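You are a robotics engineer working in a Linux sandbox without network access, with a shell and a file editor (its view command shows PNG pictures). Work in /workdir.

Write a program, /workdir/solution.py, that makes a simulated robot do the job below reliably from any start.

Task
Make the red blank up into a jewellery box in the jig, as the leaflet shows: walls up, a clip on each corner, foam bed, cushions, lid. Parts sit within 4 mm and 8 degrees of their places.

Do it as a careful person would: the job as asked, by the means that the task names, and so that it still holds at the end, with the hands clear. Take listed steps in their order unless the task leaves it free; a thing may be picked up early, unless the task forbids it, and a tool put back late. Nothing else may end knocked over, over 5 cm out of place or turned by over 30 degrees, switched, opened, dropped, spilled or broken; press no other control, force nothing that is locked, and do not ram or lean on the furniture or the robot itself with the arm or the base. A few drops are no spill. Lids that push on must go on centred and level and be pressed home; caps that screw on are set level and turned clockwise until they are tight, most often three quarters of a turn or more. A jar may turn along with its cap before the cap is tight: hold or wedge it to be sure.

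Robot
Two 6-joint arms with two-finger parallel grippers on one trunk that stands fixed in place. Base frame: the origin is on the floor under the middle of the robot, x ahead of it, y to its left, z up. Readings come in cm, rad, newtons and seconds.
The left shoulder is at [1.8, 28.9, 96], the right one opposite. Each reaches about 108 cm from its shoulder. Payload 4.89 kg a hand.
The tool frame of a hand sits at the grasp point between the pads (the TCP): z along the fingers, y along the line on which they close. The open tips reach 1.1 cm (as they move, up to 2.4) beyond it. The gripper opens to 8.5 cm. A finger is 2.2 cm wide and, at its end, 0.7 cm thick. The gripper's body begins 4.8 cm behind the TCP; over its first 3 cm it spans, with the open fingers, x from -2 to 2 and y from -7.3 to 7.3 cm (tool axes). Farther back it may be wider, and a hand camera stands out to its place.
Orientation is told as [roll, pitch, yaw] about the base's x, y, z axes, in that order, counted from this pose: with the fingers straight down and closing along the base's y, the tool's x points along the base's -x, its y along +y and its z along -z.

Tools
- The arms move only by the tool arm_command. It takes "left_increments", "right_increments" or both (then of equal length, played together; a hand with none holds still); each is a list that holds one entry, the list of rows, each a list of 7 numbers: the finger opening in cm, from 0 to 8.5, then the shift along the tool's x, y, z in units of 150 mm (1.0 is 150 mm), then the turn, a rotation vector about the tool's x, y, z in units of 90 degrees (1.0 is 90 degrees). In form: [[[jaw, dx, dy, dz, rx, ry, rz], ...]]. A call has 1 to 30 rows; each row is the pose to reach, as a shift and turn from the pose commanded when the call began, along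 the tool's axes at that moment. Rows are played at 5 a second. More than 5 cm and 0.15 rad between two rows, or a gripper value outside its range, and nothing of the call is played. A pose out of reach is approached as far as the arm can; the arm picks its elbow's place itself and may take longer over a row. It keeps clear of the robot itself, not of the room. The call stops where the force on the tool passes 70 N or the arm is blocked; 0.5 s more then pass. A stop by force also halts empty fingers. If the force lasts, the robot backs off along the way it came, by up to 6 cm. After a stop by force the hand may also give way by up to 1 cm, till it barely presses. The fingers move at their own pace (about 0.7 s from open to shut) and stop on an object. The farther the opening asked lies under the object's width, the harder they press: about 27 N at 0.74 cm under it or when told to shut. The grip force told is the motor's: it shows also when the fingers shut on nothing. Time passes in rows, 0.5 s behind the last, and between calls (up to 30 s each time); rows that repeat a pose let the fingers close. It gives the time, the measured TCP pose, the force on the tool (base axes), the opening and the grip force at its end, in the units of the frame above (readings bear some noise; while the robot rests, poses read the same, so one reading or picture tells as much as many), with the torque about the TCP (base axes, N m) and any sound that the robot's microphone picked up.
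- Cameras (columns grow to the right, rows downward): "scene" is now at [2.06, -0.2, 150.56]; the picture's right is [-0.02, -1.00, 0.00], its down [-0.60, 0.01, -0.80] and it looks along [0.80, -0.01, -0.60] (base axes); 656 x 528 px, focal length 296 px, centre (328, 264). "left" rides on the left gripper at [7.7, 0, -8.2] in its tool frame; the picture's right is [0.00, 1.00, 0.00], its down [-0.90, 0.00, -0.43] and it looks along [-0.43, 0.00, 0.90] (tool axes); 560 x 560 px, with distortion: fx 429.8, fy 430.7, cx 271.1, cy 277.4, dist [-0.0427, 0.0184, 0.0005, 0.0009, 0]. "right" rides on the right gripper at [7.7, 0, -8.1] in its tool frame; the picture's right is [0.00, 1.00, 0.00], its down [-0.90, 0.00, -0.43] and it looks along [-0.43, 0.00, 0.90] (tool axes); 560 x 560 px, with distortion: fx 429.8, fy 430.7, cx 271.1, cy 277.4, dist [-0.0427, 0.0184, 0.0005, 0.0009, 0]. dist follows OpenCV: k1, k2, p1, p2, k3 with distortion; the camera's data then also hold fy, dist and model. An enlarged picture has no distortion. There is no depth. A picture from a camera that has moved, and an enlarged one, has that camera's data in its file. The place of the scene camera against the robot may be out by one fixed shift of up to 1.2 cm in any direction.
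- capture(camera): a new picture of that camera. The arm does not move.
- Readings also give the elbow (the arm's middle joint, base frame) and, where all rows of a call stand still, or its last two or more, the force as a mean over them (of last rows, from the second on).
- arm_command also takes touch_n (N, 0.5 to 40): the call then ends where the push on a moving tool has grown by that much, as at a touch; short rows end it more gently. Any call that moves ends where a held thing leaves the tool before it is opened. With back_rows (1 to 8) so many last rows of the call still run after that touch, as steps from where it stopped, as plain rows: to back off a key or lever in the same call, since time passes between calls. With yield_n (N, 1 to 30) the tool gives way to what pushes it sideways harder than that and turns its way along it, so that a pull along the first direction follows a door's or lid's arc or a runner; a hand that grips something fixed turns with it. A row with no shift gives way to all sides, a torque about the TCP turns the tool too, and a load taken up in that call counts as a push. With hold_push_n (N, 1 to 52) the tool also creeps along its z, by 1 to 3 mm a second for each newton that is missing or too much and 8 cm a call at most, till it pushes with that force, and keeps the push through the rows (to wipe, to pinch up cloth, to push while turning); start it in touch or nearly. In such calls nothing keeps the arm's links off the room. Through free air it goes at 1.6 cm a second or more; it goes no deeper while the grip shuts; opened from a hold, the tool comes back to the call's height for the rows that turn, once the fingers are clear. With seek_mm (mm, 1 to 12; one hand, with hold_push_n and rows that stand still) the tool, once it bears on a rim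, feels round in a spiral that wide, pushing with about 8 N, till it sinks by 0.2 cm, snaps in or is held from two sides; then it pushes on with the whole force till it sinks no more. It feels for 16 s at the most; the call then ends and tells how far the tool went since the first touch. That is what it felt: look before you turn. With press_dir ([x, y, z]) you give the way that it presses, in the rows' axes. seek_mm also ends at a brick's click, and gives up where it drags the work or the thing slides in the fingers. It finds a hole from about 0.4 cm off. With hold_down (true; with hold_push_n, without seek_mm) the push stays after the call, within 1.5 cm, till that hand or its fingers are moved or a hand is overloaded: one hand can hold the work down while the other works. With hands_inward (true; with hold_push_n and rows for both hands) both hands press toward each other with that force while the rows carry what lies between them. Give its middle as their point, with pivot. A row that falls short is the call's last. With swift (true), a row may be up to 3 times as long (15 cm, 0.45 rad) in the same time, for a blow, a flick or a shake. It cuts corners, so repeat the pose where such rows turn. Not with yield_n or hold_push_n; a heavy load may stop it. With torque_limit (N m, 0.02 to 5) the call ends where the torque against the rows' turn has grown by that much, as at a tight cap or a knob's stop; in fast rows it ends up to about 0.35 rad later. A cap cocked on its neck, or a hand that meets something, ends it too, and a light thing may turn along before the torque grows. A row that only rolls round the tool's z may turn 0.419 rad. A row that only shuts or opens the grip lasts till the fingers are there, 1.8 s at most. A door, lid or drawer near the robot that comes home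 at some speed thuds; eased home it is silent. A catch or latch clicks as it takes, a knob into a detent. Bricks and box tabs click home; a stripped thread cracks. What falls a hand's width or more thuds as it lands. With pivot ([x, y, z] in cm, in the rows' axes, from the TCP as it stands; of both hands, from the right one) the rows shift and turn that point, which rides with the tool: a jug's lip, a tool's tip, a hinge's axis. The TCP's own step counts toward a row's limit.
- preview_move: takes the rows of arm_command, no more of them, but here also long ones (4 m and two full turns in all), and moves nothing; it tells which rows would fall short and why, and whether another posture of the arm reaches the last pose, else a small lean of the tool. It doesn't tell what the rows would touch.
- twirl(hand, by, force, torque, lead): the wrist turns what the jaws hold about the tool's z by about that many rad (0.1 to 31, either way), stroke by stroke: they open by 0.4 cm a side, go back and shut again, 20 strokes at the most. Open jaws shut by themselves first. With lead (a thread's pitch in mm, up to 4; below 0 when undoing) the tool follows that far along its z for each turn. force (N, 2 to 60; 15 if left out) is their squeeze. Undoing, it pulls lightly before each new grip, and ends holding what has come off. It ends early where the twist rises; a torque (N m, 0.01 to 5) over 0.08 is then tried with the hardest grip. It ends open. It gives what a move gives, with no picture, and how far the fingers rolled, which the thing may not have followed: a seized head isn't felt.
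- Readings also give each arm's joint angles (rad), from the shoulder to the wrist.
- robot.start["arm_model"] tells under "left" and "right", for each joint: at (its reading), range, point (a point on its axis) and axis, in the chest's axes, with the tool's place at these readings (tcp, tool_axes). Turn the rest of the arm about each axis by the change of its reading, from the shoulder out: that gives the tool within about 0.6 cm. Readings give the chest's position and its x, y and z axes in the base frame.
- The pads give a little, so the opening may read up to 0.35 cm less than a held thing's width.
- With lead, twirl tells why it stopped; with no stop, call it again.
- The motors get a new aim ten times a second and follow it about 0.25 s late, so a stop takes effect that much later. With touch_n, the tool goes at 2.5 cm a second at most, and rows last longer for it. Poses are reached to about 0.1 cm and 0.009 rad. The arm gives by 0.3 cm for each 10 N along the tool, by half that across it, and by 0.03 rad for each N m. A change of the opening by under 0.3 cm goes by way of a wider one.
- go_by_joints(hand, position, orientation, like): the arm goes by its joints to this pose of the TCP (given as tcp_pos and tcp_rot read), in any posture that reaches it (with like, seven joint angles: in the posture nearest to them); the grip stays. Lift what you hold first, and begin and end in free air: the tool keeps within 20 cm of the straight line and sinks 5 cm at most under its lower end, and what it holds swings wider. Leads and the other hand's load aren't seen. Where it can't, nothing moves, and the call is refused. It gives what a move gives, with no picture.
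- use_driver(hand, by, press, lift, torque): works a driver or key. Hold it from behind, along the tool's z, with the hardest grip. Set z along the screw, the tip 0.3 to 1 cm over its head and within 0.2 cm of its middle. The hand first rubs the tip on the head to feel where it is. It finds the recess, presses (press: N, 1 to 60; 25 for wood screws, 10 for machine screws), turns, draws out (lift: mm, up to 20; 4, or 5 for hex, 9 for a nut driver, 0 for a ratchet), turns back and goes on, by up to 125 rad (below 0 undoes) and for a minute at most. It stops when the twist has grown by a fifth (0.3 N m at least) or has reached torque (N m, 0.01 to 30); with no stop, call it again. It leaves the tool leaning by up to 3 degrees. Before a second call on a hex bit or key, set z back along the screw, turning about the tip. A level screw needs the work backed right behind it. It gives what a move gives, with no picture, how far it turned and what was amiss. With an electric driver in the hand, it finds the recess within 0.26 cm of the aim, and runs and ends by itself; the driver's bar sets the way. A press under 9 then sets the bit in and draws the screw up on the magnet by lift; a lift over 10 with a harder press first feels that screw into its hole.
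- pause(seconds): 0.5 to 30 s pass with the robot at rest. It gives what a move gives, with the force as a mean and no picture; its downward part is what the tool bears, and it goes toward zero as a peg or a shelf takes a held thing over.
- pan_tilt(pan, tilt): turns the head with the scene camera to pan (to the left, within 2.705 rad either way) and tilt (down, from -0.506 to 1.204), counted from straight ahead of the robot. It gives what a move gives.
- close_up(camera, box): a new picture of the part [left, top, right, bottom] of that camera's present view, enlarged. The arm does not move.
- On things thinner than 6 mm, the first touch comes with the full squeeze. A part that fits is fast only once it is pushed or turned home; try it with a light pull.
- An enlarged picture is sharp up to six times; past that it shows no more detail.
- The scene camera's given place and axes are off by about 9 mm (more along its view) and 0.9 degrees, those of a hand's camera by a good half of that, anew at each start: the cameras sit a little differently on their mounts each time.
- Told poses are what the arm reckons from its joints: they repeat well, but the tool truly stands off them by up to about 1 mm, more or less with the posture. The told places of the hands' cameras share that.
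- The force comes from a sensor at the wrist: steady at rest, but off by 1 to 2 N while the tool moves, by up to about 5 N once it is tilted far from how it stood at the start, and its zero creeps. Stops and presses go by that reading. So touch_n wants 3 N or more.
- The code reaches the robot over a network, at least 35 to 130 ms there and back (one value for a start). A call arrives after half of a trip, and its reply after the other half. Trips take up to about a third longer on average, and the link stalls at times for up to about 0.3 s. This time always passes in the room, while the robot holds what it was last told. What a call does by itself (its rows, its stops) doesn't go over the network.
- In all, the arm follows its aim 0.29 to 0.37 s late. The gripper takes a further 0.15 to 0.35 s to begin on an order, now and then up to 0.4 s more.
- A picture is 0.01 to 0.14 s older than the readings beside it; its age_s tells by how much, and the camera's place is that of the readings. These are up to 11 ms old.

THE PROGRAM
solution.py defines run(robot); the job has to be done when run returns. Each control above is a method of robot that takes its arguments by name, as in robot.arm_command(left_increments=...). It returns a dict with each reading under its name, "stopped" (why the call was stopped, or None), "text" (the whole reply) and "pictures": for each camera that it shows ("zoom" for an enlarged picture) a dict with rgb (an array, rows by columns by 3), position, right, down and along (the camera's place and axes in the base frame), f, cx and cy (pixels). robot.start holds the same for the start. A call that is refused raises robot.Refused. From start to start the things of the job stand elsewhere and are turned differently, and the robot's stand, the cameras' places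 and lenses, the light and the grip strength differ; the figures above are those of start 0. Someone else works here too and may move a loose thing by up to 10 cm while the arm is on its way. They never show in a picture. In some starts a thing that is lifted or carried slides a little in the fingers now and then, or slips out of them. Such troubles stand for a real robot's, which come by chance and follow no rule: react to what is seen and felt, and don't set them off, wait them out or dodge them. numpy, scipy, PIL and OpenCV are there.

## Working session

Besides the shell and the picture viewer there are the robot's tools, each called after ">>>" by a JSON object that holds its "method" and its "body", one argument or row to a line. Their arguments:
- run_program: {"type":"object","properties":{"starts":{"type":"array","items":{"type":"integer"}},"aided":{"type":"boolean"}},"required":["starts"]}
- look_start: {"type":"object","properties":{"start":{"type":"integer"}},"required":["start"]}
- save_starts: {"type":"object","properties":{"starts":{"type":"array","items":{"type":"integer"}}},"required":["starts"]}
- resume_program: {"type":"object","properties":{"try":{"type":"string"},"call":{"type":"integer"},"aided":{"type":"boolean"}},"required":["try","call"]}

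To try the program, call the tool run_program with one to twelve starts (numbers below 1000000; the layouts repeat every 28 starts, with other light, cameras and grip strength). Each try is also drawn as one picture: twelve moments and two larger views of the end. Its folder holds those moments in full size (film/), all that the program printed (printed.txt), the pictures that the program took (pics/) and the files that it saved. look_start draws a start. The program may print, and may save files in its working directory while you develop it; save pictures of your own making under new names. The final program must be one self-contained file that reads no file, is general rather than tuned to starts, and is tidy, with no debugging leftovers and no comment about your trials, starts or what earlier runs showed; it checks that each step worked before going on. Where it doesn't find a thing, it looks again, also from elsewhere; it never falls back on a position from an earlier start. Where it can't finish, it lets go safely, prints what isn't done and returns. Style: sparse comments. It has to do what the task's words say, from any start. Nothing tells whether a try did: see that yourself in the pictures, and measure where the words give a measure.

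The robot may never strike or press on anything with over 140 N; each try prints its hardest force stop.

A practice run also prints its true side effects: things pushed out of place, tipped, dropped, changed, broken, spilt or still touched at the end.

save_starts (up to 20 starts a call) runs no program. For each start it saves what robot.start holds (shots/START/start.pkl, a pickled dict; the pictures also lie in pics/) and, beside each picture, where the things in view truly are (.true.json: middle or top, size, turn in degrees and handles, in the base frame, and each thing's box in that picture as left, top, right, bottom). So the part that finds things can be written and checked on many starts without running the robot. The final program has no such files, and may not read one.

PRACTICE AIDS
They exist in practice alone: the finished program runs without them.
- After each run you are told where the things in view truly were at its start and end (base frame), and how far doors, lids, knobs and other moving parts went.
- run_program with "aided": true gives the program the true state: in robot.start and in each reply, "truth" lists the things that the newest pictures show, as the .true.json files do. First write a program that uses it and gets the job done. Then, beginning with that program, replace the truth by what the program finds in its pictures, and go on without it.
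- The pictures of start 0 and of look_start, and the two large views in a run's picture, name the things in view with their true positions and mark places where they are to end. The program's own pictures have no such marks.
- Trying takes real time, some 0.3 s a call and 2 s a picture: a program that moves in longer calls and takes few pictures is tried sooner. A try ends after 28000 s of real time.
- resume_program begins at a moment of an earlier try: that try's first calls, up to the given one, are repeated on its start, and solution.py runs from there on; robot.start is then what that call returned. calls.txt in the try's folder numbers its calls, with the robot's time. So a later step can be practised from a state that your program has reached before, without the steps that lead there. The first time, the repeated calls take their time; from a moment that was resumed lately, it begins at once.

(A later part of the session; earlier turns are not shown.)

```bash
cd /workdir/dev; cat c8_job.py; cat c5_site.py
```

```text
# ---------------------------------------------------------------- the job

PINCH = Grasp(np.eye(3), EZ, 0.2, 0, 1.1)

# How a kind of part may be gripped, and the ways to lay it down on the way, each with what is then still to do.
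Recipe = namedtuple('Recipe', 'kind grasps rests')
Move = namedtuple('Move', 'cost arm grasp target final risk')


def pinch(hinge, along, side, pitch):
    """Tool pose that holds a wall near its crease, bent up by the pitch."""
    z, y = np.array([0, -cos(pitch), -sin(pitch)]), side * np.array([0, -sin(pitch), cos(pitch)])
    return hinge @ pose(EX * along - z * (0.6 + tip_reach(0.2)), np.column_stack([np.cross(y, z), y, z]))


def nearest_half_turn(T, yaw):
    return T @ level((0, 0, 0), pi * round(wrap(yaw - yaw_of(T)) / pi))


class Job(Bench):
    def __init__(self, robot):
        super().__init__(robot)
        sides = [turn(EX * pi / 2), turn(-EY * pi / 2)]
        tipping = [R @ turn(EZ * a) for R in sides for a in (-0.55, 0.55)]
        rests = [(4, np.eye(3))] + [(13, R) for R in sides] + [(16, R) for R in tipping] + [(22, turn(EX * pi))]
        self.clips = Recipe(CLIP, clip_grasps(), rests)

    def loose(self, kind):
        known = [p for p in self.parts if p.kind is kind and not p.fitted]
        return known or [self.search(self.left if kind is LID else self.right, kind)]

    def fitted(self, kind):
        return [p.pose for p in self.parts if p.kind is kind and p.fitted]

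    def plan_pinch(self, blank, ground):
        """The wall, the place along it, the hand's side and its two pitches for carrying the blank, and the target."""
        options = []
        for k, end, side, half in itertools.product(range(4), (1, -1), (1, -1), (0, pi)):
            along, target = end * (HALF[1 - k % 2] - 1.45), self.J @ level((0, 0, RAILS + 0.1), half)
            cost, pitches = apart(blank.pose, target)[1], (0.44, 0.56, 0.7, 0.84)
            (here, first), (there, last) = (
                min((strain(self.right, pinch(T @ HINGES[k], along, side, t), PINCH, ground) + t, t) for t in pitches)
                for T in (blank.pose, target))
            options.append((cost + here + there, k, along, side, first, last, target))
        cost, *best = min(options, key=lambda option: option[0])
        log('pinch', cost, best[:5])
        if cost == np.inf:
            raise Trouble('the blank is out of reach')
        return best

    def carry_blank(self, blank, folds):
        """Pinches a wall beside the rails and lays the blank on them."""
        arm, ground = self.right, self.ground(blank)
        k, along, side, first, last, target = self.plan_pinch(blank, ground)
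        hinge, most = blank.pose @ HINGES[k], min((last + 0.09) / 0.57, 1.05)
        tool = pinch(hinge, along, side, first)
        back = shifted(tool, hinge[:3, :3] @ turn(EX * folds[k]) @ EY * 3.5)
        self.travel(arm, back, self.ground(), jaw=PINCH.opening)
        if arm.move(tool, step=0.8, hold=2, touch_n=8):
            arm.grip(0)
        if not arm.holds(PINCH.width):
            arm.move(back, step=1.5, jaw=PINCH.opening)
            return
        # The wall springs back: bent this far, it carries the base about level.
        folds[k] = max(folds[k], 0.57 * most - 0.09)
        arm.move(pinch(hinge, along, side, most), swing=0.1, hold=1)
        arm.move(raised(pinch(hinge, along, side, last), 0.8), step=1, swing=0.1)
        held = inv(pinch(pose(), along, side, last)) @ pose(R=turn(EX * (last - folds[k]))) @ inv(HINGES[k])
        tool = pinch(target @ HINGES[k] @ pose(EY * 0.3), along, side, last)
        if self.travel(arm, raised(tool, 1.5), ground, apply(held, BLANK.skin[::7])):
            arm.move(raised(tool, 0.05), step=0.5, hold=2, touch_n=6)
        blank.pose = level((*(arm.pose @ inv(tool) @ target)[:2, 3], target[2, 3]), yaw_of(target))
        blank.shape = blank_shape(folds, unseen=np.flatnonzero(folds))
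        arm.grip(1.6)
        arm.move(shifted(arm.aim, -3 * arm.aim[:3, 2]), step=1)

    def slide_blank(self, blank, target):
        """Slides the blank along the rails under the tips of the open fingers."""
        arm, top = self.right, raised(blank.pose, 0.1)
        for lean, half in itertools.product(np.arange(0, 0.6, 0.08), (0, pi)):
            R = target[:3, :3].T @ self.J[:3, :3] @ turn(-EY * lean) @ DOWN @ turn(EZ * half)
            tool = pose(EZ * 1.1 * sin(lean) - R[:, 2] * tip_reach(8.5), R)
            if all(arm.posture(raised(T @ tool, 3)) for T in (top, target)):
                break
        self.travel(arm, raised(top @ tool, 1.2), self.ground(), jaw=8.5)
        arm.move(raised(top @ tool, -0.4), step=0.5, hold=2)
        arm.move(target @ inv(blank.pose) @ arm.aim, step=0.2, swing=0.04, hold=3)
        log('slid', arm.force)
        arm.move(raised(arm.aim, 2), step=0.7)
        blank.pose = target

    def lay_blank(self, blank):
        """Carries and slides the blank until it is seen to lie square on the rails."""
        arm, folds = self.right, np.zeros(4)
        for _ in range(9):
            yaw = yaw_of(blank.pose)
            self.renew(arm, blank)
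            blank.pose = nearest_half_turn(blank.pose, yaw)
            if tilt_of(blank.pose) < 0.1:
                flat = level(blank.pose[:3, 3], yaw_of(blank.pose))
                blank.pose = fit(self.views, blank.shape, flat, [0.5, 0.3, 0.2, 0.1], (1, 1, 0.3, 0.005, 0.005, 0.1))[0]
            target = nearest_half_turn(self.J @ level((0, 0, RAILS + 0.1)), yaw_of(blank.pose))
            off, angle = apart(blank.pose, target)
            log('blank', (inv(self.J) @ blank.pose)[:3, 3], off, angle, walls())
            if off < 0.3 and angle < 0.035:
                return
            if off < 2.5 and angle < 0.45:
                self.slide_blank(blank, level((*target[:2, 3], blank.pose[2, 3]), yaw_of(target)))
            else:
                self.carry_blank(blank, folds)
        raise Trouble('the blank does not lie square on the jig')

    def raise_walls(self):
        """Presses the blank home, corner by corner: all four walls at once would jam on the rails."""
        arm = self.right
        blank = self.loose(BLANK)[0]
        self.lay_blank(blank)
        blank.shape, blank.pose = BOX, self.J @ level((0, 0, FLOOR - 0.1))
        self.press(arm, self.at(0, 0, RAILS + 0.2), 30, 0.8)
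        for x, y in [(2.6, -3.9), (2.6, 3.9), (-2.6, 3.9), (-2.6, -3.9)]:
            for s in (1, -1):
                self.press(arm, self.at(s * x, s * y, RAILS), 45, RAILS - 0.5, -0.2 * s * unit((x, y)))
            if self.press(arm, self.at(0, 0, RAILS), 52, RAILS - FLOOR - 0.1) < RAILS - FLOOR - 0.15:
                continue
            self.press(arm, self.at(0, 0, FLOOR + 0.2), 20, 1)
            views = self.views_of(arm, BLANK, self.at(0, 0, 2), blank)
            T, agree = fit(views, blank_shape((1.52,) * 4), blank.pose, [0.4, 0.3, 0.2], screens=[(FIXTURE, self.J, -0.05)])
            log('box', agree, (inv(self.J) @ T)[:3, 3], turn_of(T), walls())
            save('box', views, J=self.J, balance=arm.balance)
            if agree > 0.4 and apart(T, blank.pose)[0] < 0.35:
                blank.fitted, blank.pose = True, shifted(blank.pose, (T - blank.pose)[:3, 3] * (1, 1, 0))
                return
        raise Trouble('the walls did not go up')

    def stand(self):
        """Targets for laying the lid on the blank's stand, which both hands reach."""
        spot = self.at(-2, 20, RAILS + 0.2)
        x, y, _ = spot - self.right.base
        return [(4, level(spot, atan2(y, x) + yaw), False) for yaw in (0, pi)]

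    def next_move(self, part, recipe, seats):
        """The best arm, grasp and target for a part: a seat if one grasp takes it there, else a better rest."""
        ground, grasps, rests = self.ground(part), recipe.grasps, recipe.rests
        if len(rests) > 1:
            grasps = grasps + rough_grasps(part.shape, part.pose, ground)
            rests = rests + [(22 + 1.5 * part.moves, part.pose[:3, :3])]
        best = Move(np.inf, None, None, None, False, np.inf)
        for arm in (self.right, self.left):
            extra = 2 * (arm is self.left) + 1.5 * (arm is not self.working)
            if best.cost > 7 + extra:
                targets = self.stages(arm, part, rests) if rests else self.stand()
                targets += [(-part.moves, seat, True) for seat in seats if arm is self.right]
                cost, grasp, target = plan(arm, part.pose, grasps, targets, ground, self.J[2, 3] + BOARD, part.missed_here())
                if cost + extra < best.cost:
                    risk = grasp.cost + strain(arm, part.pose @ grasp.tool, grasp, ground)
                    best = Move(cost + extra, arm, grasp, *target[1:], risk)
        if best.arm: log('plan', best.cost, best.arm.side, best.final, (inv(self.J) @ best.target)[:3, 3], 'width', best.grasp.width, 'rough' * best.grasp.rough, 'leans', [pi - tilt_of(T @ best.grasp.tool) for T in (part.pose, best.target)], 'strains', [strain(best.arm, T @ best.grasp.tool, best.grasp, ground) for T in (part.pose, best.target)], 'risk', best.risk)
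        return best

    def bring(self, part, recipe, seats, fetch=True):
        """Lays a part down anew until one grasp takes it to a seat; with fetch, grips it then."""
        before, arm, shoves = None, None, 0
        for _ in range(20):
            self.renew(arm or (self.left if apply(inv(self.J), part.pose[:3, 3])[1] > 23 else self.right), part)
            _, arm, grasp, target, final, risk = self.next_move(part, recipe, seats)
            if risk + 2 * len(part.missed_here()) > 6 and shoves < 4 and self.make_room(self.working, part):
                self.review_trays(self.working, part)
                part.misses, shoves = [], shoves + 1
                continue
            if arm is None:
                break
            if final and not fetch:
                return
            if arm is not self.working or not final and self.review_others(arm, part, target[:3, 3]):
                continue
            sure, before = before is not None and apart(before, part.pose)[0] < 0.2, part.pose
            tool = self.approach(arm, part, grasp, sure)
            if tool is None:
                continue
            if not self.take(arm, tool, grasp):
                part.misses.append(tool)
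                self.review_trays(arm, part)
                self.review_others(arm, part, part.pose[:3, 3])
            elif final:
                return grasp, target
            else:
                self.set_down(arm, part, grasp, target)
                arm, part.moves = None, part.moves + 1
        raise Trouble(f'a {part.kind.name} could not be picked up')

    def put_aside(self, part, grasp):
        """Lays a part back on the bench after it would not go in."""
        arm, ground = self.right, self.ground(part)
        targets = self.stand() if part.kind is LID else self.stages(arm, part, [(0, np.eye(3))])
        self.set_down(arm, part, grasp, min(targets, key=lambda t: strain(arm, t[1] @ grasp.tool, grasp, ground))[1])

    def seated(self, part, seat):
        """Looks whether a part sits in its seat."""
        part.pose = seat
        views, screens = self.views_of(self.right, part.kind, seat[:3, 3], part), self.screens(seat[:3, 3], part)
        starts = [shifted(seat, step) for step in [(0, 0, 0), *block((-0.12, 0.12), (-0.12, 0.12), (0.05,))]]
        slack = (0.3, 0.3, 0.3, 0.1, 0.1, 0.1)
        fits = [fit(views, part.shape, T, [0.25, 0.15, 0.1, 0.06], slack, screens=screens)[0] for T in starts]
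        support, T = max(((part.kind.support(views, T, screens), T) for T in fits), key=lambda f: f[0])
        off, angle = apart(T, seat)
        log('seated', part.kind.name, support, (T - seat)[:3, 3], angle, err(part.kind, seat), walls())
        save('seated', views, kind=part.kind.name, seat=seat, J=self.J, balance=self.right.balance, screens=[(k.name, p.pose) for p in self.parts if p is not part for k in [p.kind]])
        part.fitted = convincing(*support) and off < 0.32 and angle < 0.11
        if part.fitted:
            part.pose = T
        return part.fitted

    def assemble(self, recipe, seats, insert):
        """Fills all the seats with parts of a kind; seats in one place count as one."""
        arm = self.right
        for _ in range(len(seats) + 6):
            part = min(self.loose(recipe.kind), key=lambda p: tilt_of(p.pose))
            grasp, seat = self.bring(part, recipe, seats)
            if insert(part, grasp, seat):
                if self.seated(part, seat):
                    seats = [other for other in seats if apart(other, seat)[0] > 1]
            elif arm.holds(grasp.width):
                self.put_aside(part, grasp)
            if not seats:
                return
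        raise Trouble(f'a {recipe.kind.name} does not sit in its place')

    def push_clip(self, part, grasp, seat):
        """Catches both walls from outside, draws them upright and pushes the clip down over them."""
        arm, outward = self.right, seat[:3, :3] @ (-1, -1, 0)

        def at(out, up):
            return shifted(seat, out * outward + up * EZ)

        held = self.carry(arm, part, grasp, at(0.35, 2.6))
        if held is None:
            return False
        arm.descend(at(0.35, 1.9) @ inv(held), 0.7)
        caught = arm.move(at(0.35, 1.0) @ inv(held), step=0.25, hold=1, touch_n=4)
        if caught:
            arm.move(at(0, 1.0) @ inv(held), step=0.12, hold=1)
            arm.move(at(0, -0.15) @ inv(held), step=0.2, hold=2, touch_n=7)
        log('pushed', caught, apply(inv(seat), (arm.pose @ held)[:3, 3]), arm.force, walls(arm), err(CLIP, arm.pose @ held))
        if caught:
            self.release(arm, grasp)
            part.pose = seat
            # The walls' spring works the box up out of the jig unless it is pressed home again.
            self.press(arm, self.at(0, 0, FLOOR + 0.4), 15, 0.8)
        return caught

    def lower(self, part, grasp, seat, rim, over=False):
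        """Lowers a part into its seat, or over it; where it lands on the rim, shifts it off and tries again."""
        arm, shift = self.right, np.zeros(3)
        held = self.carry(arm, part, grasp, raised(seat, rim + 1.3))
        for _ in range(8):
            if held is None:
                break
            tool = shifted(seat, shift) @ inv(held)
            arm.descend(raised(tool, rim + 0.5), 0.8)
            force, torque = arm.force, arm.torque
            arm.move(raised(tool, rim + 0.3), hold=1)
            log('lower', shift, (arm.pose - tool)[:3, 3], err(part.kind, arm.pose @ held) if walls(arm) else '')
            arm.move(raised(tool, -0.15), step=0.25, hold=2, touch_n=4)
            log('   first', (arm.pose - tool)[:3, 3], arm.force - force, arm.torque - torque)
            arm.move(raised(arm.aim, -0.2), hold=3)
            short, push, twist = arm.pose[2, 3] - tool[2, 3], arm.force - force, arm.torque - torque
            log('   more', (arm.pose - tool)[:3, 3], push, twist, walls(arm), err(part.kind, arm.pose @ held))
            if short < 0.3:
                part.pose = arm.pose @ held
                return True
            contact = np.cross(EZ, twist) * 100 / max(push[2], 2)
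            shift = shift + np.clip(contact / 3, -1, 1) * (0.12 if over else -0.1)
            arm.move(raised(arm.aim, rim + 1.3 - short), step=0.6, hold=1)
            held = self.in_hand(arm, part.kind, held) if arm.holds(grasp.width) else None
        return False

    def middle(self, height, yaw):
        """A level pose midway between the clips."""
        x, y, _ = np.mean(self.fitted(CLIP), axis=0)[:3, 3]
        return level((x, y, self.J[2, 3] + height), yaw_of(self.J) + yaw)

    def corners(self):
        return [self.J @ level((4.18 * x, 5.68 * y, FLOOR + 2.33), atan2(y, x) + 0.75 * pi)
                for x in (1, -1) for y in (1, -1)]

    def lay_out_clips(self):
        """Rights the clips beforehand, so that the walls need not stand long without them."""
        while sum(p.kind is CLIP for p in self.parts) < 4:
            self.search(self.right, CLIP)
        for part in self.loose(CLIP):
            move = self.next_move(part, self.clips, self.corners())
            if not move.final or move.risk > 6:
                self.bring(part, self.clips, self.corners(), fetch=False)

    def fit_clips(self):
        self.assemble(self.clips, self.corners(), self.push_clip)
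        log('pressed', walls(self.right), [(t['centre'], t['yaw'], t['tilt']) for t in truth('corner clip')])

    def lay_bed(self, part, grasp, seat):
        """Lowers the bed between the clips; under their lips it has room to be centred in the box."""
        arm, done = self.right, self.lower(part, grasp, seat, 3.15)
        if done:
            off, rest = (self.fitted(BLANK)[0] - part.pose)[:3, 3] * (1, 1, 0), raised(arm.aim, (arm.pose - arm.aim)[2, 3])
            arm.move(raised(rest, 0.25), shifted(rest, off + 0.25 * EZ), shifted(rest, off), step=0.1, hold=2)
            log('centred', off, arm.force, (arm.pose - arm.aim)[:3, 3])
            self.release(arm, grasp)
        return done

    def fit_bed(self):
        recipe = Recipe(BED, handle_grasps(EX, 0.8, 1.8, 1.2, 0.8), [(4, np.eye(3))])
        self.assemble(recipe, [self.middle(FLOOR + 0.8, s * pi / 2) for s in (1, -1)], self.lay_bed)

    def lay_cushion(self, part, grasp, seat):
        done = self.lower(part, grasp, seat, 1.6)
        if done:
            self.release(self.right, grasp)
        return done

    def fit_cushions(self):
        bed = self.fitted(BED)[0]
        bed = level((*bed[:2, 3], self.J[2, 3] + FLOOR), yaw_of(bed))
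        recipe = Recipe(CUSHION, cushion_grasps(), [(4, np.eye(3)), (13, turn(EY * pi / 2)), (13, turn(-EY * pi / 2))])
        self.assemble(recipe, [bed @ level((2.75 * s, 0, 1.35), yaw) for s in (1, -1) for yaw in (0, pi)], self.lay_cushion)

    def close_box(self, part, grasp, seat):
        """Lowers the lid over the clips and presses it home."""
        done = self.lower(part, grasp, seat, 1.35, over=True)
        if done:
            self.right.move(raised(self.right.aim, -0.8), step=0.15, hold=2, touch_n=8)
            log('home', self.right.force, (self.right.pose - seat @ grasp.tool)[:3, 3])
            self.release(self.right, grasp)
        return done

    def fit_lid(self):
        recipe = Recipe(LID, handle_grasps(EY, 2.0, 2.2, 1.6, 0.8), [])
        self.assemble(recipe, [self.middle(FLOOR + 3.33, s * pi / 2) for s in (1, -1)], self.close_box)
        log('END', [(t['name'], t['centre'], t['yaw'], t['tilt']) for t in _LOG['truth'] or [] if t['name'] in NAMES.values()])


def run(robot):
    robot = Spy(robot)
    job = Job(robot)
    steps = [('walls', job.raise_walls), ('clips', job.fit_clips), ('foam bed', job.fit_bed),
             ('cushions', job.fit_cushions), ('lid', job.fit_lid)]
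    try:
        job.find_jig()
        job.survey()
        checkpoint(job, 'survey')
        job.lay_out_clips()
        while steps:
            steps[0][1]()
            log('DONE', steps[0][0], [(t['name'], t['centre'], t['yaw'], t['tilt']) for t in _LOG['truth'] or [] if t['name'] in NAMES.values()] if steps[0][0] == 'cushions' else '')
            checkpoint(job, steps[0][0].replace(' ', ''))
            steps.pop(0)
        print('The box is made up.')
    except Exception as trouble:
        log('FAILED', __import__('traceback').format_exc())
        print(f'Stopped: {trouble}. Not done: {", ".join(name for name, _ in steps)}.')
    job.clear_hands()


# ---------------------------------------------------------------- the bench

def plan_view(view, image, frame, xs, ys, z):
    """An image of a view laid on a level plane, and where the view covers the plane."""
    grid = np.dstack([*np.meshgrid(xs, ys, indexing='ij'), np.full((len(xs), len(ys)), z)])
    uv = view.project(apply(frame, grid))
    free = 1 - cv2.dilate(silhouette(view, fingers(view.gap), view.hand).astype(np.uint8), disc(20))
    return sample(image, uv), np.all((uv > 2) & (uv < view.size - 3), axis=2) & (sample(free, uv) > 0)


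def jig_in(view, z):
    """The likeliest place of the jig in a view: a grey plate with four brown rails, on wood."""
    cell, mid = 0.25, view.on_plane(view.centre, z)
    steps = np.arange(-45, 45, cell)
    image, covered = plan_view(view, np.minimum(hues(view)[2], 1.1), level(mid), steps, steps, 0)
    image[~covered] = 0.6
    u = np.arange(-11, 11.1, cell)
    best = (0, None)
    for yaw in np.radians(np.arange(-15, 16, 3)):
        p = np.dstack([*np.meshgrid(u, u, indexing='ij'), np.zeros((len(u), len(u)))]) @ turn(EZ * yaw)
        model = (abs(p[..., 0]) < 6.8) & (abs(p[..., 1]) < 8.3) & (JIG.depth(p + EZ) > 0.15)
        match = cv2.matchTemplate(image, model.astype(np.float32), cv2.TM_CCOEFF_NORMED)
        i, j = np.unravel_index(match.argmax(), match.shape)
        if match[i, j] > best[0]:
            best = match[i, j], level(mid + (steps[i] - u[0], steps[j] - u[0], 0), yaw)
    return best


def grey_balance(views, J):
    """Gains that make the jig's plate grey."""
    spots = apply(J, block(np.linspace(-3, 3, 9), np.linspace(-4, 4, 9), (0,)))
    colours = np.array([np.median(sample(view.rgb, view.project(spots)), axis=0) for view in views])
    return (1 / (colours / colours.mean(1, keepdims=True)).mean(0)).astype(np.float32)


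def table_edges(views, J):
    """Where the table ends in front and on the right, in the jig's frame."""
    xs, ys = np.arange(-30, 10, 0.25), np.arange(-65, 0, 0.25)
    wooden = seen = 0
    for view in views:
        _, g, b = hues(view)
        image, covered = plan_view(view, ((b < 0.72) & (g > 0.68)).astype(np.float32), J, xs, ys, TABLE)
        wooden, seen = wooden + image * covered, seen + covered
    front = wooden[:, ys > -38].sum(1) > 0.35 * seen[:, ys > -38].sum(1) + 1
    right = wooden[xs > -13].sum(0) > 0.35 * seen[xs > -13].sum(0) + 1
    return xs[max(np.flatnonzero(~front & (xs < -13)), default=0)], ys[max(np.flatnonzero(~right & (ys < -38)), default=0)]


def rim_match(views, J, shape, xs, ys):
    """For each place, how well the rim of an open box fits the views there, and at what yaw."""
    a, b, high = shape.corners.max(0)
    edges, seen = np.zeros((2, len(xs), len(ys))), 0
    for view in views:
        image, covered = plan_view(view, tones(view, 1.0), J, xs, ys, TABLE + high)
        for k in (0, 1):
            slope = np.linalg.norm(cv2.Sobel(image, cv2.CV_32F, k, 1 - k), axis=2) / 8
            edges[k] += np.sqrt(np.minimum(slope, 0.2)) * covered
        seen = seen + covered
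    edges /= np.maximum(seen, 1)
    u, yaws = np.arange(-55, 56) * (xs[1] - xs[0]), np.radians(np.arange(-24, 25, 1.5))
    match = np.ones((len(yaws), len(xs), len(ys))) * (xs > 8.5 + a)[:, None]
    for n, yaw in enumerate(yaws):
        p = abs(np.dstack(np.meshgrid(u, u, indexing='ij')) @ turn(EZ * yaw)[:2, :2])
        for k, (across, along) in enumerate([(a, b), (b, a)]):
            lines = np.exp(-((p[..., k] - across + 0.1) / 0.2) ** 2) * (p[..., 1 - k] < along)
            match[n] *= cv2.filter2D(edges[k], -1, lines / lines.sum(), borderType=cv2.BORDER_CONSTANT)
    return match.max(0), yaws[match.argmax(0)]


def trays_in(views, J):
    """The open boxes that stand behind the board."""
    xs, ys = np.arange(7, 31, 0.2), np.arange(-50, 26, 0.2)
    match, yaws = map(np.array, zip(*[rim_match(views, J, shape, xs, ys) for shape in TRAYS]))
    found = []
    for _ in TRAYS:
        k, i, j = np.unravel_index(match.argmax(), match.shape)
        T, agree = fit(views, TRAYS[k], J @ level((xs[i], ys[j], TABLE), yaws[k, i, j]), [0.3, 0.25, 0.2],
                       slack=(0.5, 0.5, 0.01, 0.001, 0.001, 0.05))
        log('tray', k, match[k, i, j], agree, (inv(J) @ T)[:3, 3], np.degrees(yaw_of(T)))
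        match[k], match[..., abs(ys - ys[j]) < 10] = 0, 0
        if agree > 0.2:
            found.append((TRAYS[k], T))
    return found


def sightings(views, kind, z, allowed, others):
    """Places where several views agree that a part of that kind may lie, the likeliest first."""
    hits = []
    for view in views:
        mask, scale = kind.mask(view, kind.colours[0], view.on_plane(view.centre, z), allowed, others)
        stats, middles = cv2.connectedComponentsWithStats(cv2.dilate(mask, disc(max(kind.bridge, 0.3) * scale)))[2:]
        for box, middle in zip(stats[1:], middles[1:]):
            point = view.on_plane(middle, z)
            size = kind.radius * view.f / np.linalg.norm(point - view.camera[:3, 3])
            if 0.25 < box[4] / size ** 2 < 5 and allowed(point):
                hits.append((min(box[4] / size ** 2, 1.2) * (np.linalg.norm(view.rays(middle)[:2]) < 0.8), point))
    places = []
    while hits:
        worth, points = np.array([h[0] for h in hits]) + 1e-3, np.array([h[1] for h in hits])
        near = np.linalg.norm(points[:, None] - points, axis=2) < 0.6 + 0.7 * kind.radius
        group = near[(near @ worth).argmax()]
        places.append((worth[group].sum(), np.average(points[group], axis=0, weights=worth[group] ** 2)))
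        hits = [hit for hit, taken in zip(hits, group) if not taken]
    return places


class Ground:
    """The height of everything on the bench, as it is and with safety margins round it."""
    CELL, MARGINS = 0.1, (0.0, 0.1, 0.2, 0.35, 0.6, 1.2)

    def __init__(self, J, solids):
        self.corner = J[:2, 3] + (-35, -70)
        height = np.full((750, 1400), J[2, 3] + TABLE, np.float32)
        for shape, T in solids:
            for corners in shape.pieces:
                self.add(height, apply(T, corners))
        self.maps = [cv2.dilate(height, disc(2 * m / self.CELL + 0.1)) + m / 2 if m else height for m in self.MARGINS]

    def cells(self, points):
        return np.clip(((points[..., :2] - self.corner) / self.CELL + 0.5).astype(np.int32), 0, (749, 1399))

    def add(self, height, corners):
        (i0, j0), (i1, j1) = self.cells(np.array([corners.min(0), corners.max(0)]))
        x = self.corner[0] + np.arange(i0, i1 + 1)[:, None] * self.CELL
        y = self.corner[1] + np.arange(j0, j1 + 1) * self.CELL
        top, bottom = np.inf, -np.inf
        for a, b, c, d in np.unique(ConvexHull(corners).equations.round(5), axis=0):
            z = -(a * x + b * y + d - 0.02) / (c if abs(c) > 1e-4 else 1e-4)
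            top, bottom = (np.minimum(top, z), bottom) if c > -1e-4 else (top, np.maximum(bottom, z))
        patch = height[i0:i1 + 1, j0:j1 + 1]
        patch[:] = np.where(top >= bottom, np.maximum(patch, top), patch)

    def room(self, points):
        """How far the ground stays level with the points all round each of them."""
        flat = (abs(self.maps[0] - points[0, 2]) < 0.15).astype(np.uint8)
        return cv2.distanceTransform(flat, cv2.DIST_L2, 5)[tuple(self.cells(points).T)] * self.CELL

    def sunk(self, points, margin=0):
        """How deep each point lies under the ground, taken with the margin of that index."""
        cells = self.cells(points)
        return self.maps[margin][cells[..., 0], cells[..., 1]] - points[..., 2]

    def clearance(self, points):
        """The widest margin that all the points keep; below zero where they run into something."""
        points = points[self.sunk(points, -1) > 0]
        if not len(points):
            return self.MARGINS[-1]
        for margin in range(len(self.MARGINS) - 2, -1, -1):
            depth = self.sunk(points, margin)
            points = points[depth > 0]
            if not len(points):
                return self.MARGINS[margin]
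        return -0.1 * depth.max() - 0.004 * len(points)
```

```bash
cd /workdir/dev; sed -n 128,182p c7_bench.py; grep -n "def hand_points" -B12 -A32 c2_shapes.py; sed -n 1,60p c2_shapes.py | grep -n "TABLE\|BOARD\|FIXTURE"
```

```text
    def calibrate(self, arm, J, slack):
        """Fits the jig and the camera's mount to views from all round, and notes the camera's colour cast."""
        ways = [(0.3, -1.6, 27), (0.15, 0, 27), (0.55, 0, 30), (0.3, 1.6, 27), (0.45, 2.8, 27)]
        poses = [self.sight(arm, J[:3, 3], distance, None, lean, spin) for lean, spin, distance in ways]
        views = self.views = self.shoot(arm, poses, None, J[:3, 3], 24)
        fits = []
        # The hunt only shifts the outline; its size depends on where the camera sits along its view.
        for ahead in (0, 0.8, -0.8, 1.6, -1.6, 2.4, -2.4):
            T, arm.mount = J, arm.told_mount @ pose(EZ * ahead)
            for hunt in (2.5, 1.0, 0.0):
                T, agree = fit(views, JIG, T, [0.4, 0.3, 0.3, 0.2, 0.15, 0.1, 0.1], slack, hunt=hunt, mount=True)
            fits.append((agree, T, arm.mount))
        agree, J, arm.mount = max(fits, key=lambda f: f[0])
        log('jig', arm.side, agree, J[:3, 3], yaw_of(J), [f[0] for f in fits])
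        save('cal', views, J=J)
        if agree > 0.6:
            arm.balance = grey_balance(views, J)
            return level(J[:3, 3], yaw_of(J))
        arm.mount = arm.told_mount

    def place_jig(self, J):
        self.J, self.fixed = J, [(FIXTURE, J), (BEHIND, J)]

    def park(self, arm):
        self.travel(arm, arm.leaning((50, 1.15 * arm.base[1], 105), 0.2), self.ground(), jaw=8.5)

    def find_jig(self):
        """Finds the jig by eye, and its height by touch."""
        arm = self.right
        for x, y in [(80, -10), (80, -32), (78, 10), (62, -12), (92, -15)]:
            views = self.shoot(arm, [self.sight(arm, np.array([x, y, 75.0]), 50, None, 0.45, -2.8)], None)
            match, J = jig_in(views[0], 75.0) if views else (0, None)
            J = self.calibrate(arm, J, (3, 3, 3, 0.001, 0.001, 0.2)) if match > 0.55 else None
            if J is not None:
                break
        else:
            raise Trouble('the jig was not found')
        self.place_jig(J)
        error = 0.5 - self.press(arm, self.at(0, 0, 0.5), 7, 1.1)
        if abs(error) < 0.5:
            slack = (1, 1, 0.002, 0.001, 0.001, 0.1)
            J = fit(self.views, JIG, raised(J, error), [0.5, 0.3, 0.2, 0.1, 0.1], slack, mount=True)[0]
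            self.place_jig(level(J[:3, 3], yaw_of(J)))
        log('felt', error, self.J[:3, 3], (inv(arm.told_mount) @ arm.mount)[:3, 3])

    def overlook(self, arm, places, distance=34):
        """Wide views from straight above places in the jig's frame."""
        ground = self.ground()
        return self.shoot(arm, [self.sight(arm, self.at(x, y), distance, ground, 0.45, 2.8) for x, y in places], ground)

    def gather(self, arm, views, kind, count, z=0.0):
        """Up to that many parts of a kind that the views hint at, besides the known ones."""
        found = []
        for _, point in sightings(views, kind, self.J[2, 3] + z, self.on_table, self.parts)[:count + 5]:
114-    return finger_shape(round(max(gap, 0.0), 1))
115-
116-
117-@lru_cache(maxsize=None)
118-def hand_skin(gap):
119-    wrist = [(5.5 * cos(a), 5.5 * sin(a), z) for a in np.arange(12) * pi / 6 for z in (-7.4, -20)]
120-    camera = block((4, 10.5), (-2.5, 2.5), (-6.5, -13))
121-    tips, rest = fingers(gap).skin(0.25), Shape(finger_pieces(gap) + [wrist, camera]).skin(0.9)
122-    edge = tip_reach(gap) - 2.0
123-    return np.vstack([tips[tips[:, 2] > edge], rest[rest[:, 2] <= edge]]).astype(np.float32)
124-
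125-
126:def hand_points(gap):
127-    """Points on the fingers, closely spaced at the tips, and on the hand's body and camera."""
128-    return hand_skin(round(gap, 1))
129-
130-
131-# Heights over the jig's plate.
132-RAILS, FLOOR, BOARD, TABLE = 1.92, 0.32, -0.68, -2.08
133-
134-
135-def jig_shape():
136-    """A plate with four bevelled rails, on its base; the origin is in the middle of the plate's top."""
137-    pieces = [block((-6.8, 6.8), (-8.3, 8.3), (-0.6, 0))]
138-    for k, (inner, length) in enumerate([(5.15, 3.5), (6.65, 2.2)]):
139-        profile = [(0, 0), (1.4, 0), (1.4, RAILS), (0.58, RAILS), (0, RAILS - 0.68)]
140-        rail = prism(profile, -length, length) + EY * inner
141-        pieces += [(rail if k else swapped(rail)) * (s, s, 1) for s in (1, -1)]
142-    pieces += [block((-7.8, 7.8), (-4.9, 4.9), (-0.6, -0.05)), block((-4.0, 4.0), (-9.3, 9.3), (-0.6, -0.05)),
143-               block((-12, 12), (-12, 12), (-2, -0.6))]
144-    return Shape(pieces, 0.35, unseen=(5, 6, 7))
145-
146-
147-def clip_shape():
148-    """An L-shaped channel, open below, with its outer corner toward -x, -y."""
149-    long, high = 2.4, 1.6
150-    outer = prism([(0, -high), (0, -0.25), (0.26, -0.25), (0.26, -1.32), (0.09, -high)], 0, long)
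151-    top = prism([(0, -0.25), (0, -0.11), (0.11, 0), (0.72, 0), (0.72, -0.25)], 0.11, long)
152-    lip = prism([(0.5, -0.25), (0.72, -0.25), (0.72, -1.12), (0.63, -1.12), (0.5, -0.85)], 0.5, long)
153-    pieces = [p + (-long / 2, -long / 2, high / 2) for q in (outer, top, lip) for p in (q, swapped(q))]
154-    return Shape(pieces, 0.12, play=0.02)
155-
156-
157-def rounded(half, radius):
158-    ways = unit(block((0, 1), (0, 1), (0, 1))[1:])
```

```bash
cd /workdir/runs; ls | tail -5; ls 031_start361; grep -l "leant\|arm was blocked" */log.txt */calls.txt */printed.txt 2>/dev/null; grep -n "leant\|arm was blocked" 026_start200/log.txt 031_start361/log.txt | cut -c1-700 | head -20
```

```text
031_start361
031_start362
031_start364
031_start368
031_start381
0013_cal.pkl
0038_survey.pkl
0044_inspect.pkl
0050_inspect.pkl
0056_inspect.pkl
0062_inspect.pkl
0068_inspect.pkl
0074_inspect.pkl
0080_inspect.pkl
0086_inspect.pkl
0097_cal.pkl
0105_inspect.pkl
0105_survey.ckp
0112_inspect.pkl
0118_take.pkl
0127_tray.pkl
0135_inspect.pkl
0141_take.pkl
0150_tray.pkl
0158_inspect.pkl
0164_take.pkl
0181_inspect.pkl
0186_take.pkl
0191_hand.pkl
0201_inspect.pkl
0207_inspect.pkl
0222_inspect.pkl
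0279_box.pkl
0279_walls.ckp
0285_inspect.pkl
0287_take.pkl
0292_hand.pkl
0313_seated.pkl
0319_inspect.pkl
0321_take.pkl
0327_hand.pkl
0348_seated.pkl
0354_inspect.pkl
0356_take.pkl
0361_hand.pkl
0382_seated.pkl
0388_inspect.pkl
0390_take.pkl
0403_inspect.pkl
0409_inspect.pkl
0413_take.pkl
0419_hand.pkl
0429_inspect.pkl
0431_take.pkl
0437_hand.pkl
0458_seated.pkl
0459_clips.ckp
0465_inspect.pkl
0467_take.pkl
0472_hand.pkl
0481_hand.pkl
0497_foambed.ckp
0497_seated.pkl
0503_inspect.pkl
0505_take.pkl
0510_hand.pkl
0525_seated.pkl
0531_inspect.pkl
0533_take.pkl
0538_hand.pkl
0548_inspect.pkl
0551_take.pkl
0556_hand.pkl
0571_cushions.ckp
0571_seated.pkl
0578_inspect.pkl
0580_take.pkl
0586_hand.pkl
0597_inspect.pkl
0599_take.pkl
0604_hand.pkl
0620_lid.ckp
0620_seated.pkl
calls.txt
film
film.png
log.txt
pics
printed.txt
solution.py
026_start200/log.txt
031_start361/log.txt
026_start200/log.txt:38:[167 535s]    left [96.43 7.04 75.7] [0.033 1.047 1.852] F [-3.6 0.4 0.5] gap 1.51 0.1  [the left forearm leant on something up to 6 N]
026_start200/log.txt:39:[168 537s]    left [96.44 7.02 75.73] [0.03 1.049 1.848] F [-3.3 0.1 0.7] gap 0.67 31.1  [the left forearm leant on something up to 7 N]
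026_start200/log.txt:41:[169 543s]    left [77.27 8.39 81.48] [-0.258 -0.483 -1.751] F [-2.6 -0.6 -0.5] gap 0.73 31.0  [the left forearm leant on something up to 7 N]
031_start361/log.txt:23:[120 578s]    right [93.71 -23.91 78.22] [-0.012 1.063 2.668] F [2.2 0.4 -0.1] gap 1.47 0.0 stopped in row 8 (right hand): the arm was blocked (forearm on something outside); the commande [the right forearm leant on something up to 76 N hardest press of base trunk or arm so far: 51 N]
031_start361/log.txt:44:[143 676s]    right [94.27 -23.76 78.28] [-0.014 1.06 2.67] F [0.9 0.4 0.2] gap 1.53 0.1 stopped in row 7 (right hand): the arm was blocked (forearm on something outside); the commande [the right forearm leant on something up to 82 N hardest press of base trunk or arm so far: 81 N]
```

```bash
cd /workdir/runs; sed -n 10,62p 031_start361/log.txt | cut -c1-420; echo ------; sed -n 30,45p 026_start200/log.txt | cut -c1-420; cat /workdir/dev/dbg.py; grep -n "FIXTURE\s*=\|BEHIND\s*=" -A3 /workdir/dev/c2_shapes.py; cat 031_start361/printed.txt
```

```text
[62 226s] inspect clip [1.019 -20.924 0.0] [[5.313 0.95 1] [4.746 0.94 1]] [ERR [-0.03 0.05 0.03] 0 110.0]
[68 259s] inspect clip [6.644 -30.062 0.0] [[5.284 0.918 2] [4.998 0.918 1]] [ERR [-0.06 0.05 0.11] 0 -61.0]
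[74 289s] inspect clip [15.599 -23.565 0.0] [[9.364 0.926 180] [8.124 0.927 178]] [ERR [-0.03 0.07 0.12] 180 -27.0]
[80 318s] inspect clip [-12.102 -32.994 0.0] [[5.33 0.908 0] [3.099 0.907 2]] [ERR [0.05 -0.0 0.08] 0 171.0]
[86 349s] inspect blank [-1.238 19.83 1.92] [[5.308 0.979 0] [1.675 0.973 1]] [ERR [-0.02 -0.0 0.01] 0 -90.0]
[97 415s] jig left 0.919 [81.199 -1.496 75.139] -0.0 [0.919 0.918 0.919 0.381 0.919 0.916 0.393]
[105 446s] inspect lid [1.41 41.307 0.7] [[7.258 0.799 0] [0.892 0.599 1]] [ERR [0.0 -0.01 -0.21] 0 -36.0]
[105 467s] plan 2.405 right True [-4.18 5.68 2.65] width 0.72  leans [0.017 0.0] strains [0.112 0.134] risk 0.77
[105 496s] plan 2.416 right True [-4.18 5.68 2.65] width 0.72  leans [0.035 0.0] strains [0.121 0.134] risk 0.779
[105 523s] plan 22.045 right False [-10.0 -9.0 0.52] width 0.72  leans [1.045 0.524] strains [1.213 0.258] risk 4.242
[112 552s] inspect clip [15.778 -23.261 -1.22] [[9.243 0.934 180] [6.081 0.916 176]] [ERR [-0.04 0.06 0.08] 180 -27.0]
[112 557s] plan 20.525 right False [-10.0 -9.0 0.52] width 0.72  leans [1.042 0.524] strains [1.203 0.258] risk 4.232
[118 575s] take clip [8.85 0.974] [-0.041 0.033 -0.004] [ERR [-0.08 0.09 0.08] 180 -27.0]
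[120 578s]    right [93.71 -23.91 78.22] [-0.012 1.063 2.668] F [2.2 0.4 -0.1] gap 1.47 0.0 stopped in row 8 (right hand): the arm was blocked (forearm on something outside); the commande [the right forearm leant on something up to 76 N hardest press of base trunk or arm so far: 51 N]
[121 580s]    right [93.71 -23.91 78.23] [-0.012 1.061 2.669] F [1.8 0.0 0.1] gap 1.47 0.1  [hardest press of base trunk or arm so far: 51 N]
[122 581s]    right [90.5 -22.37 80.11] [-0.012 1.063 2.669] F [2.2 0.9 0.1] gap 1.47 0.0  [hardest press of base trunk or arm so far: 51 N]
[123 586s]    right [93.68 -20.9 90.39] [0.477 -0.435 -1.077] F [1.2 0.5 0.0] gap 8.49 0.1  [hardest press of base trunk or arm so far: 51 N]
[124 588s]    right [95.23 -20.23 95.24] [0.164 0.421 -2.693] F [0.5 -0.3 -0.7] gap 8.49 0.1  [hardest press of base trunk or arm so far: 51 N]
[126 590s]    right [95.1 -12.58 95.37] [0.155 0.424 -2.617] F [-0.3 0.1 -0.3] gap 8.49 0.0  [hardest press of base trunk or arm so far: 51 N]
[127 591s] tray again 0.654 [0.159 -0.019 0.003] 0.001
[128 592s]    right [92.3 -22.18 99.27] [0.164 0.424 -2.721] F [1.0 -0.5 0.4] gap 8.49 0.2  [hardest press of base trunk or arm so far: 51 N]
[129 594s] review clip 0.396
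[129 594s] review clip 0.396
[130 596s]    right [93.69 -22.98 85.96] [0.267 0.134 -1.968] F [0.2 -0.7 0.2] gap 8.49 0.1  [hardest press of base trunk or arm so far: 51 N]
[132 599s]    right [94.46 -25.21 86.24] [-0.006 -0.047 0.044] F [-0.3 -1.0 -0.5] gap 8.49 0.0  [hardest press of base trunk or arm so far: 51 N]
[134 603s]    right [95.08 -25.25 86.37] [-0.133 0.272 2.723] F [0.4 -0.7 -0.6] gap 8.49 0.0  [hardest press of base trunk or arm so far: 51 N]
[135 617s] inspect clip [15.77 -23.277 -1.253] [[9.246 0.931 180] [8.096 0.931 179]] [ERR [-0.03 0.09 0.12] 180 -27.0]
[135 649s] plan 23.559 right False [-10.0 -9.0 0.52] width 0.72  leans [1.046 0.524] strains [1.22 0.258] risk 4.249
[136 660s]    right [74.6 -13.81 95.47] [0.384 -0.141 -1.021] F [0.9 0.2 0.0] gap 8.49 0.0  [hardest press of base trunk or arm so far: 51 N]
[137 663s]    right [66.16 -9.02 99.29] [0.161 0.422 -2.498] F [0.3 -0.4 -0.4] gap 8.49 0.1  [hardest press of base trunk or arm so far: 51 N]
[139 669s]    right [82.37 -18.03 85.07] [-0.834 -0.122 1.122] F [0.9 0.8 0.2] gap 1.53 0.2  [hardest press of base trunk or arm so far: 51 N]
[140 671s]    right [89.71 -22.05 78.64] [0.003 1.047 2.674] F [1.5 0.5 0.6] gap 1.53 0.1  [hardest press of base trunk or arm so far: 51 N]
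[141 672s] take clip [8.196 0.966] [-0.042 0.029 -0.004] [ERR [-0.07 0.11 0.12] 180 -27.0]
[142 673s]    right [92.0 -23.11 77.19] [0.003 1.045 2.681] F [1.9 0.4 -0.2] gap 1.53 0.1  [hardest press of base trunk or arm so far: 51 N]
[143 676s]    right [94.27 -23.76 78.28] [-0.014 1.06 2.67] F [0.9 0.4 0.2] gap 1.53 0.1 stopped in row 7 (right hand): the arm was blocked (forearm on something outside); the commande [the right forearm leant on something up to 82 N hardest press of base trunk or arm so far: 81 N]
[144 677s]    right [94.27 -23.76 78.29] [-0.014 1.06 2.67] F [1.3 0.8 -0.3] gap 1.53 0.1  [hardest press of base trunk or arm so far: 81 N]
[145 678s]    right [91.13 -22.27 80.24] [-0.014 1.06 2.67] F [2.0 0.3 0.4] gap 1.53 0.1  [hardest press of base trunk or arm so far: 81 N]
[146 683s]    right [94.02 -20.89 90.41] [0.473 -0.433 -1.071] F [0.3 0.3 -0.2] gap 8.52 0.1  [hardest press of base trunk or arm so far: 81 N]
[147 685s]    right [95.43 -20.31 95.3] [0.157 0.425 -2.695] F [-0.4 -0.2 -0.8] gap 8.52 0.1  [hardest press of base trunk or arm so far: 81 N]
[149 687s]    right [95.2 -12.6 95.29] [0.166 0.421 -2.618] F [0.2 0.1 -0.4] gap 8.52 0.1  [hardest press of base trunk or arm so far: 81 N]
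[150 688s] tray again 0.754 [-0.282 0.079 0.002] 0.001
[151 690s]    right [92.43 -22.11 99.27] [0.157 0.422 -2.723] F [0.8 0.4 0.2] gap 8.52 0.0  [hardest press of base trunk or arm so far: 81 N]
[152 691s] review clip 0.563
[152 691s] review clip 0.563
[153 693s]    right [93.68 -22.99 85.97] [0.269 0.129 -1.964] F [-0.5 -0.1 0.0] gap 8.52 0.1  [hardest press of base trunk or arm so far: 81 N]
[155 697s]    right [94.5 -25.23 86.26] [-0.005 -0.047 0.045] F [-0.1 -0.1 -1.2] gap 8.52 0.0  [hardest press of base trunk or arm so far: 81 N]
[157 702s]    right [95.1 -25.24 86.46] [-0.14 0.274 2.723] F [-0.6 -0.1 -0.4] gap 8.52 0.0  [hardest press of base trunk or arm so far: 81 N]
[158 710s] inspect clip [15.779 -23.248 -1.212] [[9.174 0.928 180] [6.177 0.911 176]] [ERR [-0.04 0.08 0.12] 180 -27.0]
[158 727s] plan 24.323 right False [-10.0 -9.0 0.52] width 0.785 rough leans [0.721 0.855] strains [2.517 0.105] risk 6.411
[159 737s]    right [74.66 -13.72 95.54] [0.384 -0.14 -1.019] F [0.1 -0.1 -0.8] gap 8.52 0.1  [hardest press of base trunk or arm so far: 81 N]
[160 740s]    right [66.22 -8.92 99.31] [0.159 0.415 -2.504] F [-0.1 0.0 -0.4] gap 8.52 0.1  [hardest press of base trunk or arm so far: 81 N]
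[162 746s]    right [84.21 -18.25 86.04] [-0.614 -0.024 1.117] F [0.3 -0.4 -0.1] gap 1.44 0.1  [hardest press of base trunk or arm so far: 81 N]
[163 749s]    right [91.56 -22.13 80.56] [0.05 0.726 2.637] F [1.5 1.0 -0.3] gap 1.44 0.1  [hardest press of base trunk or arm so far: 81 N]
------
[149 434s] plan -1.103 right True [-4.18 5.68 2.65] width 0.72  leans [0.005 0.0] strains [0.104 0.134] risk 0.763
[149 448s] plan 1.216 right True [-4.18 5.68 2.65] width 0.72  leans [0.01 0.0] strains [0.124 0.134] risk 1.082
[149 471s] plan 21.326 left False [-10.0 10.0 0.52] width 0.72  leans [1.075 0.524] strains [0.195 0.143] risk 1.751
[155 493s] inspect clip [16.485 6.947 -1.244] [[7.016 0.891 179] [6.732 0.894 180]] [ERR [-0.03 0.08 0.08] 180 -75.0]
[155 498s] plan 21.42 left False [-10.0 10.0 0.52] width 0.72  leans [1.049 0.524] strains [0.401 0.143] risk 1.957
[162 518s] inspect clip [16.497 6.949 -1.285] [[8.801 0.897 179] [6.435 0.893 177]] [ERR [-0.01 0.04 0.11] 180 -75.0]
[162 523s] plan 19.708 left False [-10.0 10.0 0.52] width 0.72  leans [1.046 0.524] strains [0.201 0.143] risk 1.757
[165 533s] take clip [5.835 0.948] [0.04 0.027 -0.001] [ERR [0.03 0.07 0.1] 180 -75.0]
[167 535s]    left [96.43 7.04 75.7] [0.033 1.047 1.852] F [-3.6 0.4 0.5] gap 1.51 0.1  [the left forearm leant on something up to 6 N]
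[168 537s]    left [96.44 7.02 75.73] [0.03 1.049 1.848] F [-3.3 0.1 0.7] gap 0.67 31.1  [the left forearm leant on something up to 7 N]
[168 537s] gripped 0.72 0.67 [-3.3 0.1 0.7]
[169 543s]    left [77.27 8.39 81.48] [-0.258 -0.483 -1.751] F [-2.6 -0.6 -0.5] gap 0.73 31.0  [the left forearm leant on something up to 7 N]
[170 544s]    left [73.7 8.59 81.46] [-0.033 -0.524 -2.494] F [-1.7 -0.7 0.0] gap 0.0 22.7 stopped in row 7 (left hand): the held thing left the tool; the commanded pose is now the measu []
[183 568s] inspect clip [-9.924 11.32 0.7] [[3.348 0.976 91] [3.082 0.979 90]] [ERR [-0.04 0.05 0.0] 90 -47.0]
[183 575s] plan 25.671 right False [1.0 -29.0 -0.142] width 1.6  leans [0.021 0.021] strains [0.326 0.009] risk 1.925
[186 584s] take clip [2.439 0.961] [0.017 -0.025 0.002] [ERR [-0.02 0.02 0.01] 90 -47.0]

import pickle as _pk, time as _time, types as _types
_T0 = _time.time()
_LF = open('log.txt', 'w')
_LOG = {'n': 0, 'truth': {}}
def _fmt(x):
    if isinstance(x, (tuple, list)): return [_fmt(y) for y in x]
    if isinstance(x, (np.ndarray, float, np.floating)): return np.round(np.asarray(x, float), 3).tolist()
    return x
def log(*a):
    print('[%d %.0fs]' % (_LOG['n'], _time.time() - _T0), *[str(_fmt(x)).replace(',', '').replace("'", '') for x in a], file=_LF, flush=True)
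def dump_view(v):
    return dict(png=cv2.imencode('.png', v.rgb)[1], f=v.f, centre=v.centre, hand=v.hand, gap=v.gap, side=v.arm.side, mount=v.arm.mount, told=v.arm.told_mount)
def save(name, views=(), **kw):
    _pk.dump(dict(views=[dump_view(v) for v in views], truth=_LOG['truth'], **kw), open('%04d_%s.pkl' % (_LOG['n'], name), 'wb'))
class Spy:
    def __init__(s, robot):
        s.r = robot; s.start = robot.start; s.Refused = robot.Refused; _LOG['truth'] = robot.start.get('truth'); s.last = robot.start; s.verbose = False
    def __getattr__(s, name):
        fn = getattr(s.r, name)
        def call(**kw):
            r = fn(**kw); _LOG['n'] += 1
            if 'time_s' in r: s.last = r
            if r.get('pictures'): _LOG['truth'] = r.get('truth')
            extra = [l for l in r['text'].split('\n') if not l.startswith(('left', 'right', 'time', 'chest', 'head')) and 'times; it has' not in l]
            if name == 'arm_command':
                h = 'left' if 'left_increments' in kw else 'right'
                if s.verbose or [l for l in extra if not l.startswith('stop')] or r['stopped']:
                    log('  ', h, r[h + '_tcp_pos'], r[h + '_tcp_rot'], 'F', r[h + '_force'], 'gap', r[h + '_finger_gap'], r[h + '_finger_force'], (r['stopped'] or '')[:95], [l[:160] for l in extra if not l.startswith('stop')])
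            elif extra: log('  ', name, extra)
            return r
        return call
def truth(name):
    t = _LOG['truth'] or []
    if isinstance(t, dict): t = t['things']
    return [x for x in t if x['name'] == name]
NAMES = {'clip': 'corner clip', 'cushion': 'ring cushion', 'foam bed': 'foam bed', 'lid': 'ribboned lid', 'blank': 'red tray blank'}
def err(kind, T):
    ts = truth(NAMES[kind.name])
    if not ts: return 'no truth'
    t = min(ts, key=lambda t: np.linalg.norm(t['centre'] - T[:3, 3]))
    return 'ERR', np.round(T[:3, 3] - t['centre'], 2), t['tilt'], t['yaw']
def walls(arm=None):
    if arm is not None and _LOG['truth']: arm.look()
    return sorted((t['name'][15:-5], t['now']) for t in _LOG['truth'] or [] if 'red tray blank ' in t['name']), [(t['centre'], t['yaw'], t['tilt']) for t in truth('red tray blank')]
def checkpoint(b, name='state'):
    arms = {a.side: dict(mount=a.mount, balance=a.balance, aim=a.aim, jaw=a.jaw) for a in (b.left, b.right)}
    trays = [(TRAYS.index(t.shape), t.pose) for t in b.trays]
    parts = [(p.kind.name, p.pose, p.fitted) for p in b.parts]
    r = b.right.robot
    _pk.dump(dict(arms=arms, J=b.J, trays=trays, parts=parts, edges=(b.front, b.end), start=dict(r.start), last={k: v for k, v in r.last.items() if k != 'pictures'}, n=_LOG['n']),
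             open('%04d_%s.ckp' % (_LOG['n'], name), 'wb'))
def restore(robot, path):
    d = _pk.load(open(path, 'rb')); robot.start = d['start']; robot.last = d['last']; _LOG['n'] = d['n']
    b = Job(robot); b.working = b.right; b.J = d['J']; b.front, b.end = d['edges']
    for a in (b.left, b.right):
        a.read(d['last']); a.__dict__.update(d['arms'][a.side])
    b.fixed = [(FIXTURE, b.J), (BEHIND, b.J)]; b.trays = [Tray(TRAYS[k], T) for k, T in d['trays']]
    for name, T, fitted in d['parts']:
        p = Part({k.name: k for k in (CLIP, CUSHION, BED, LID, BLANK)}[name], T); p.fitted = fitted; b.parts.append(p)
        if name == 'blank' and fitted: p.shape = BOX
    return b
206:FIXTURE = Shape(JIG.pieces[:7] + [block((-13.5, 9.5), (-39, 44), (TABLE, BOARD)),
207-                                  block((-5.3, 1.3), (17.3, 23.7), (BOARD, RAILS))])
208:BEHIND = Shape([block((29, 45), (-70, 70), (TABLE, 24))])
The box is made up.
```

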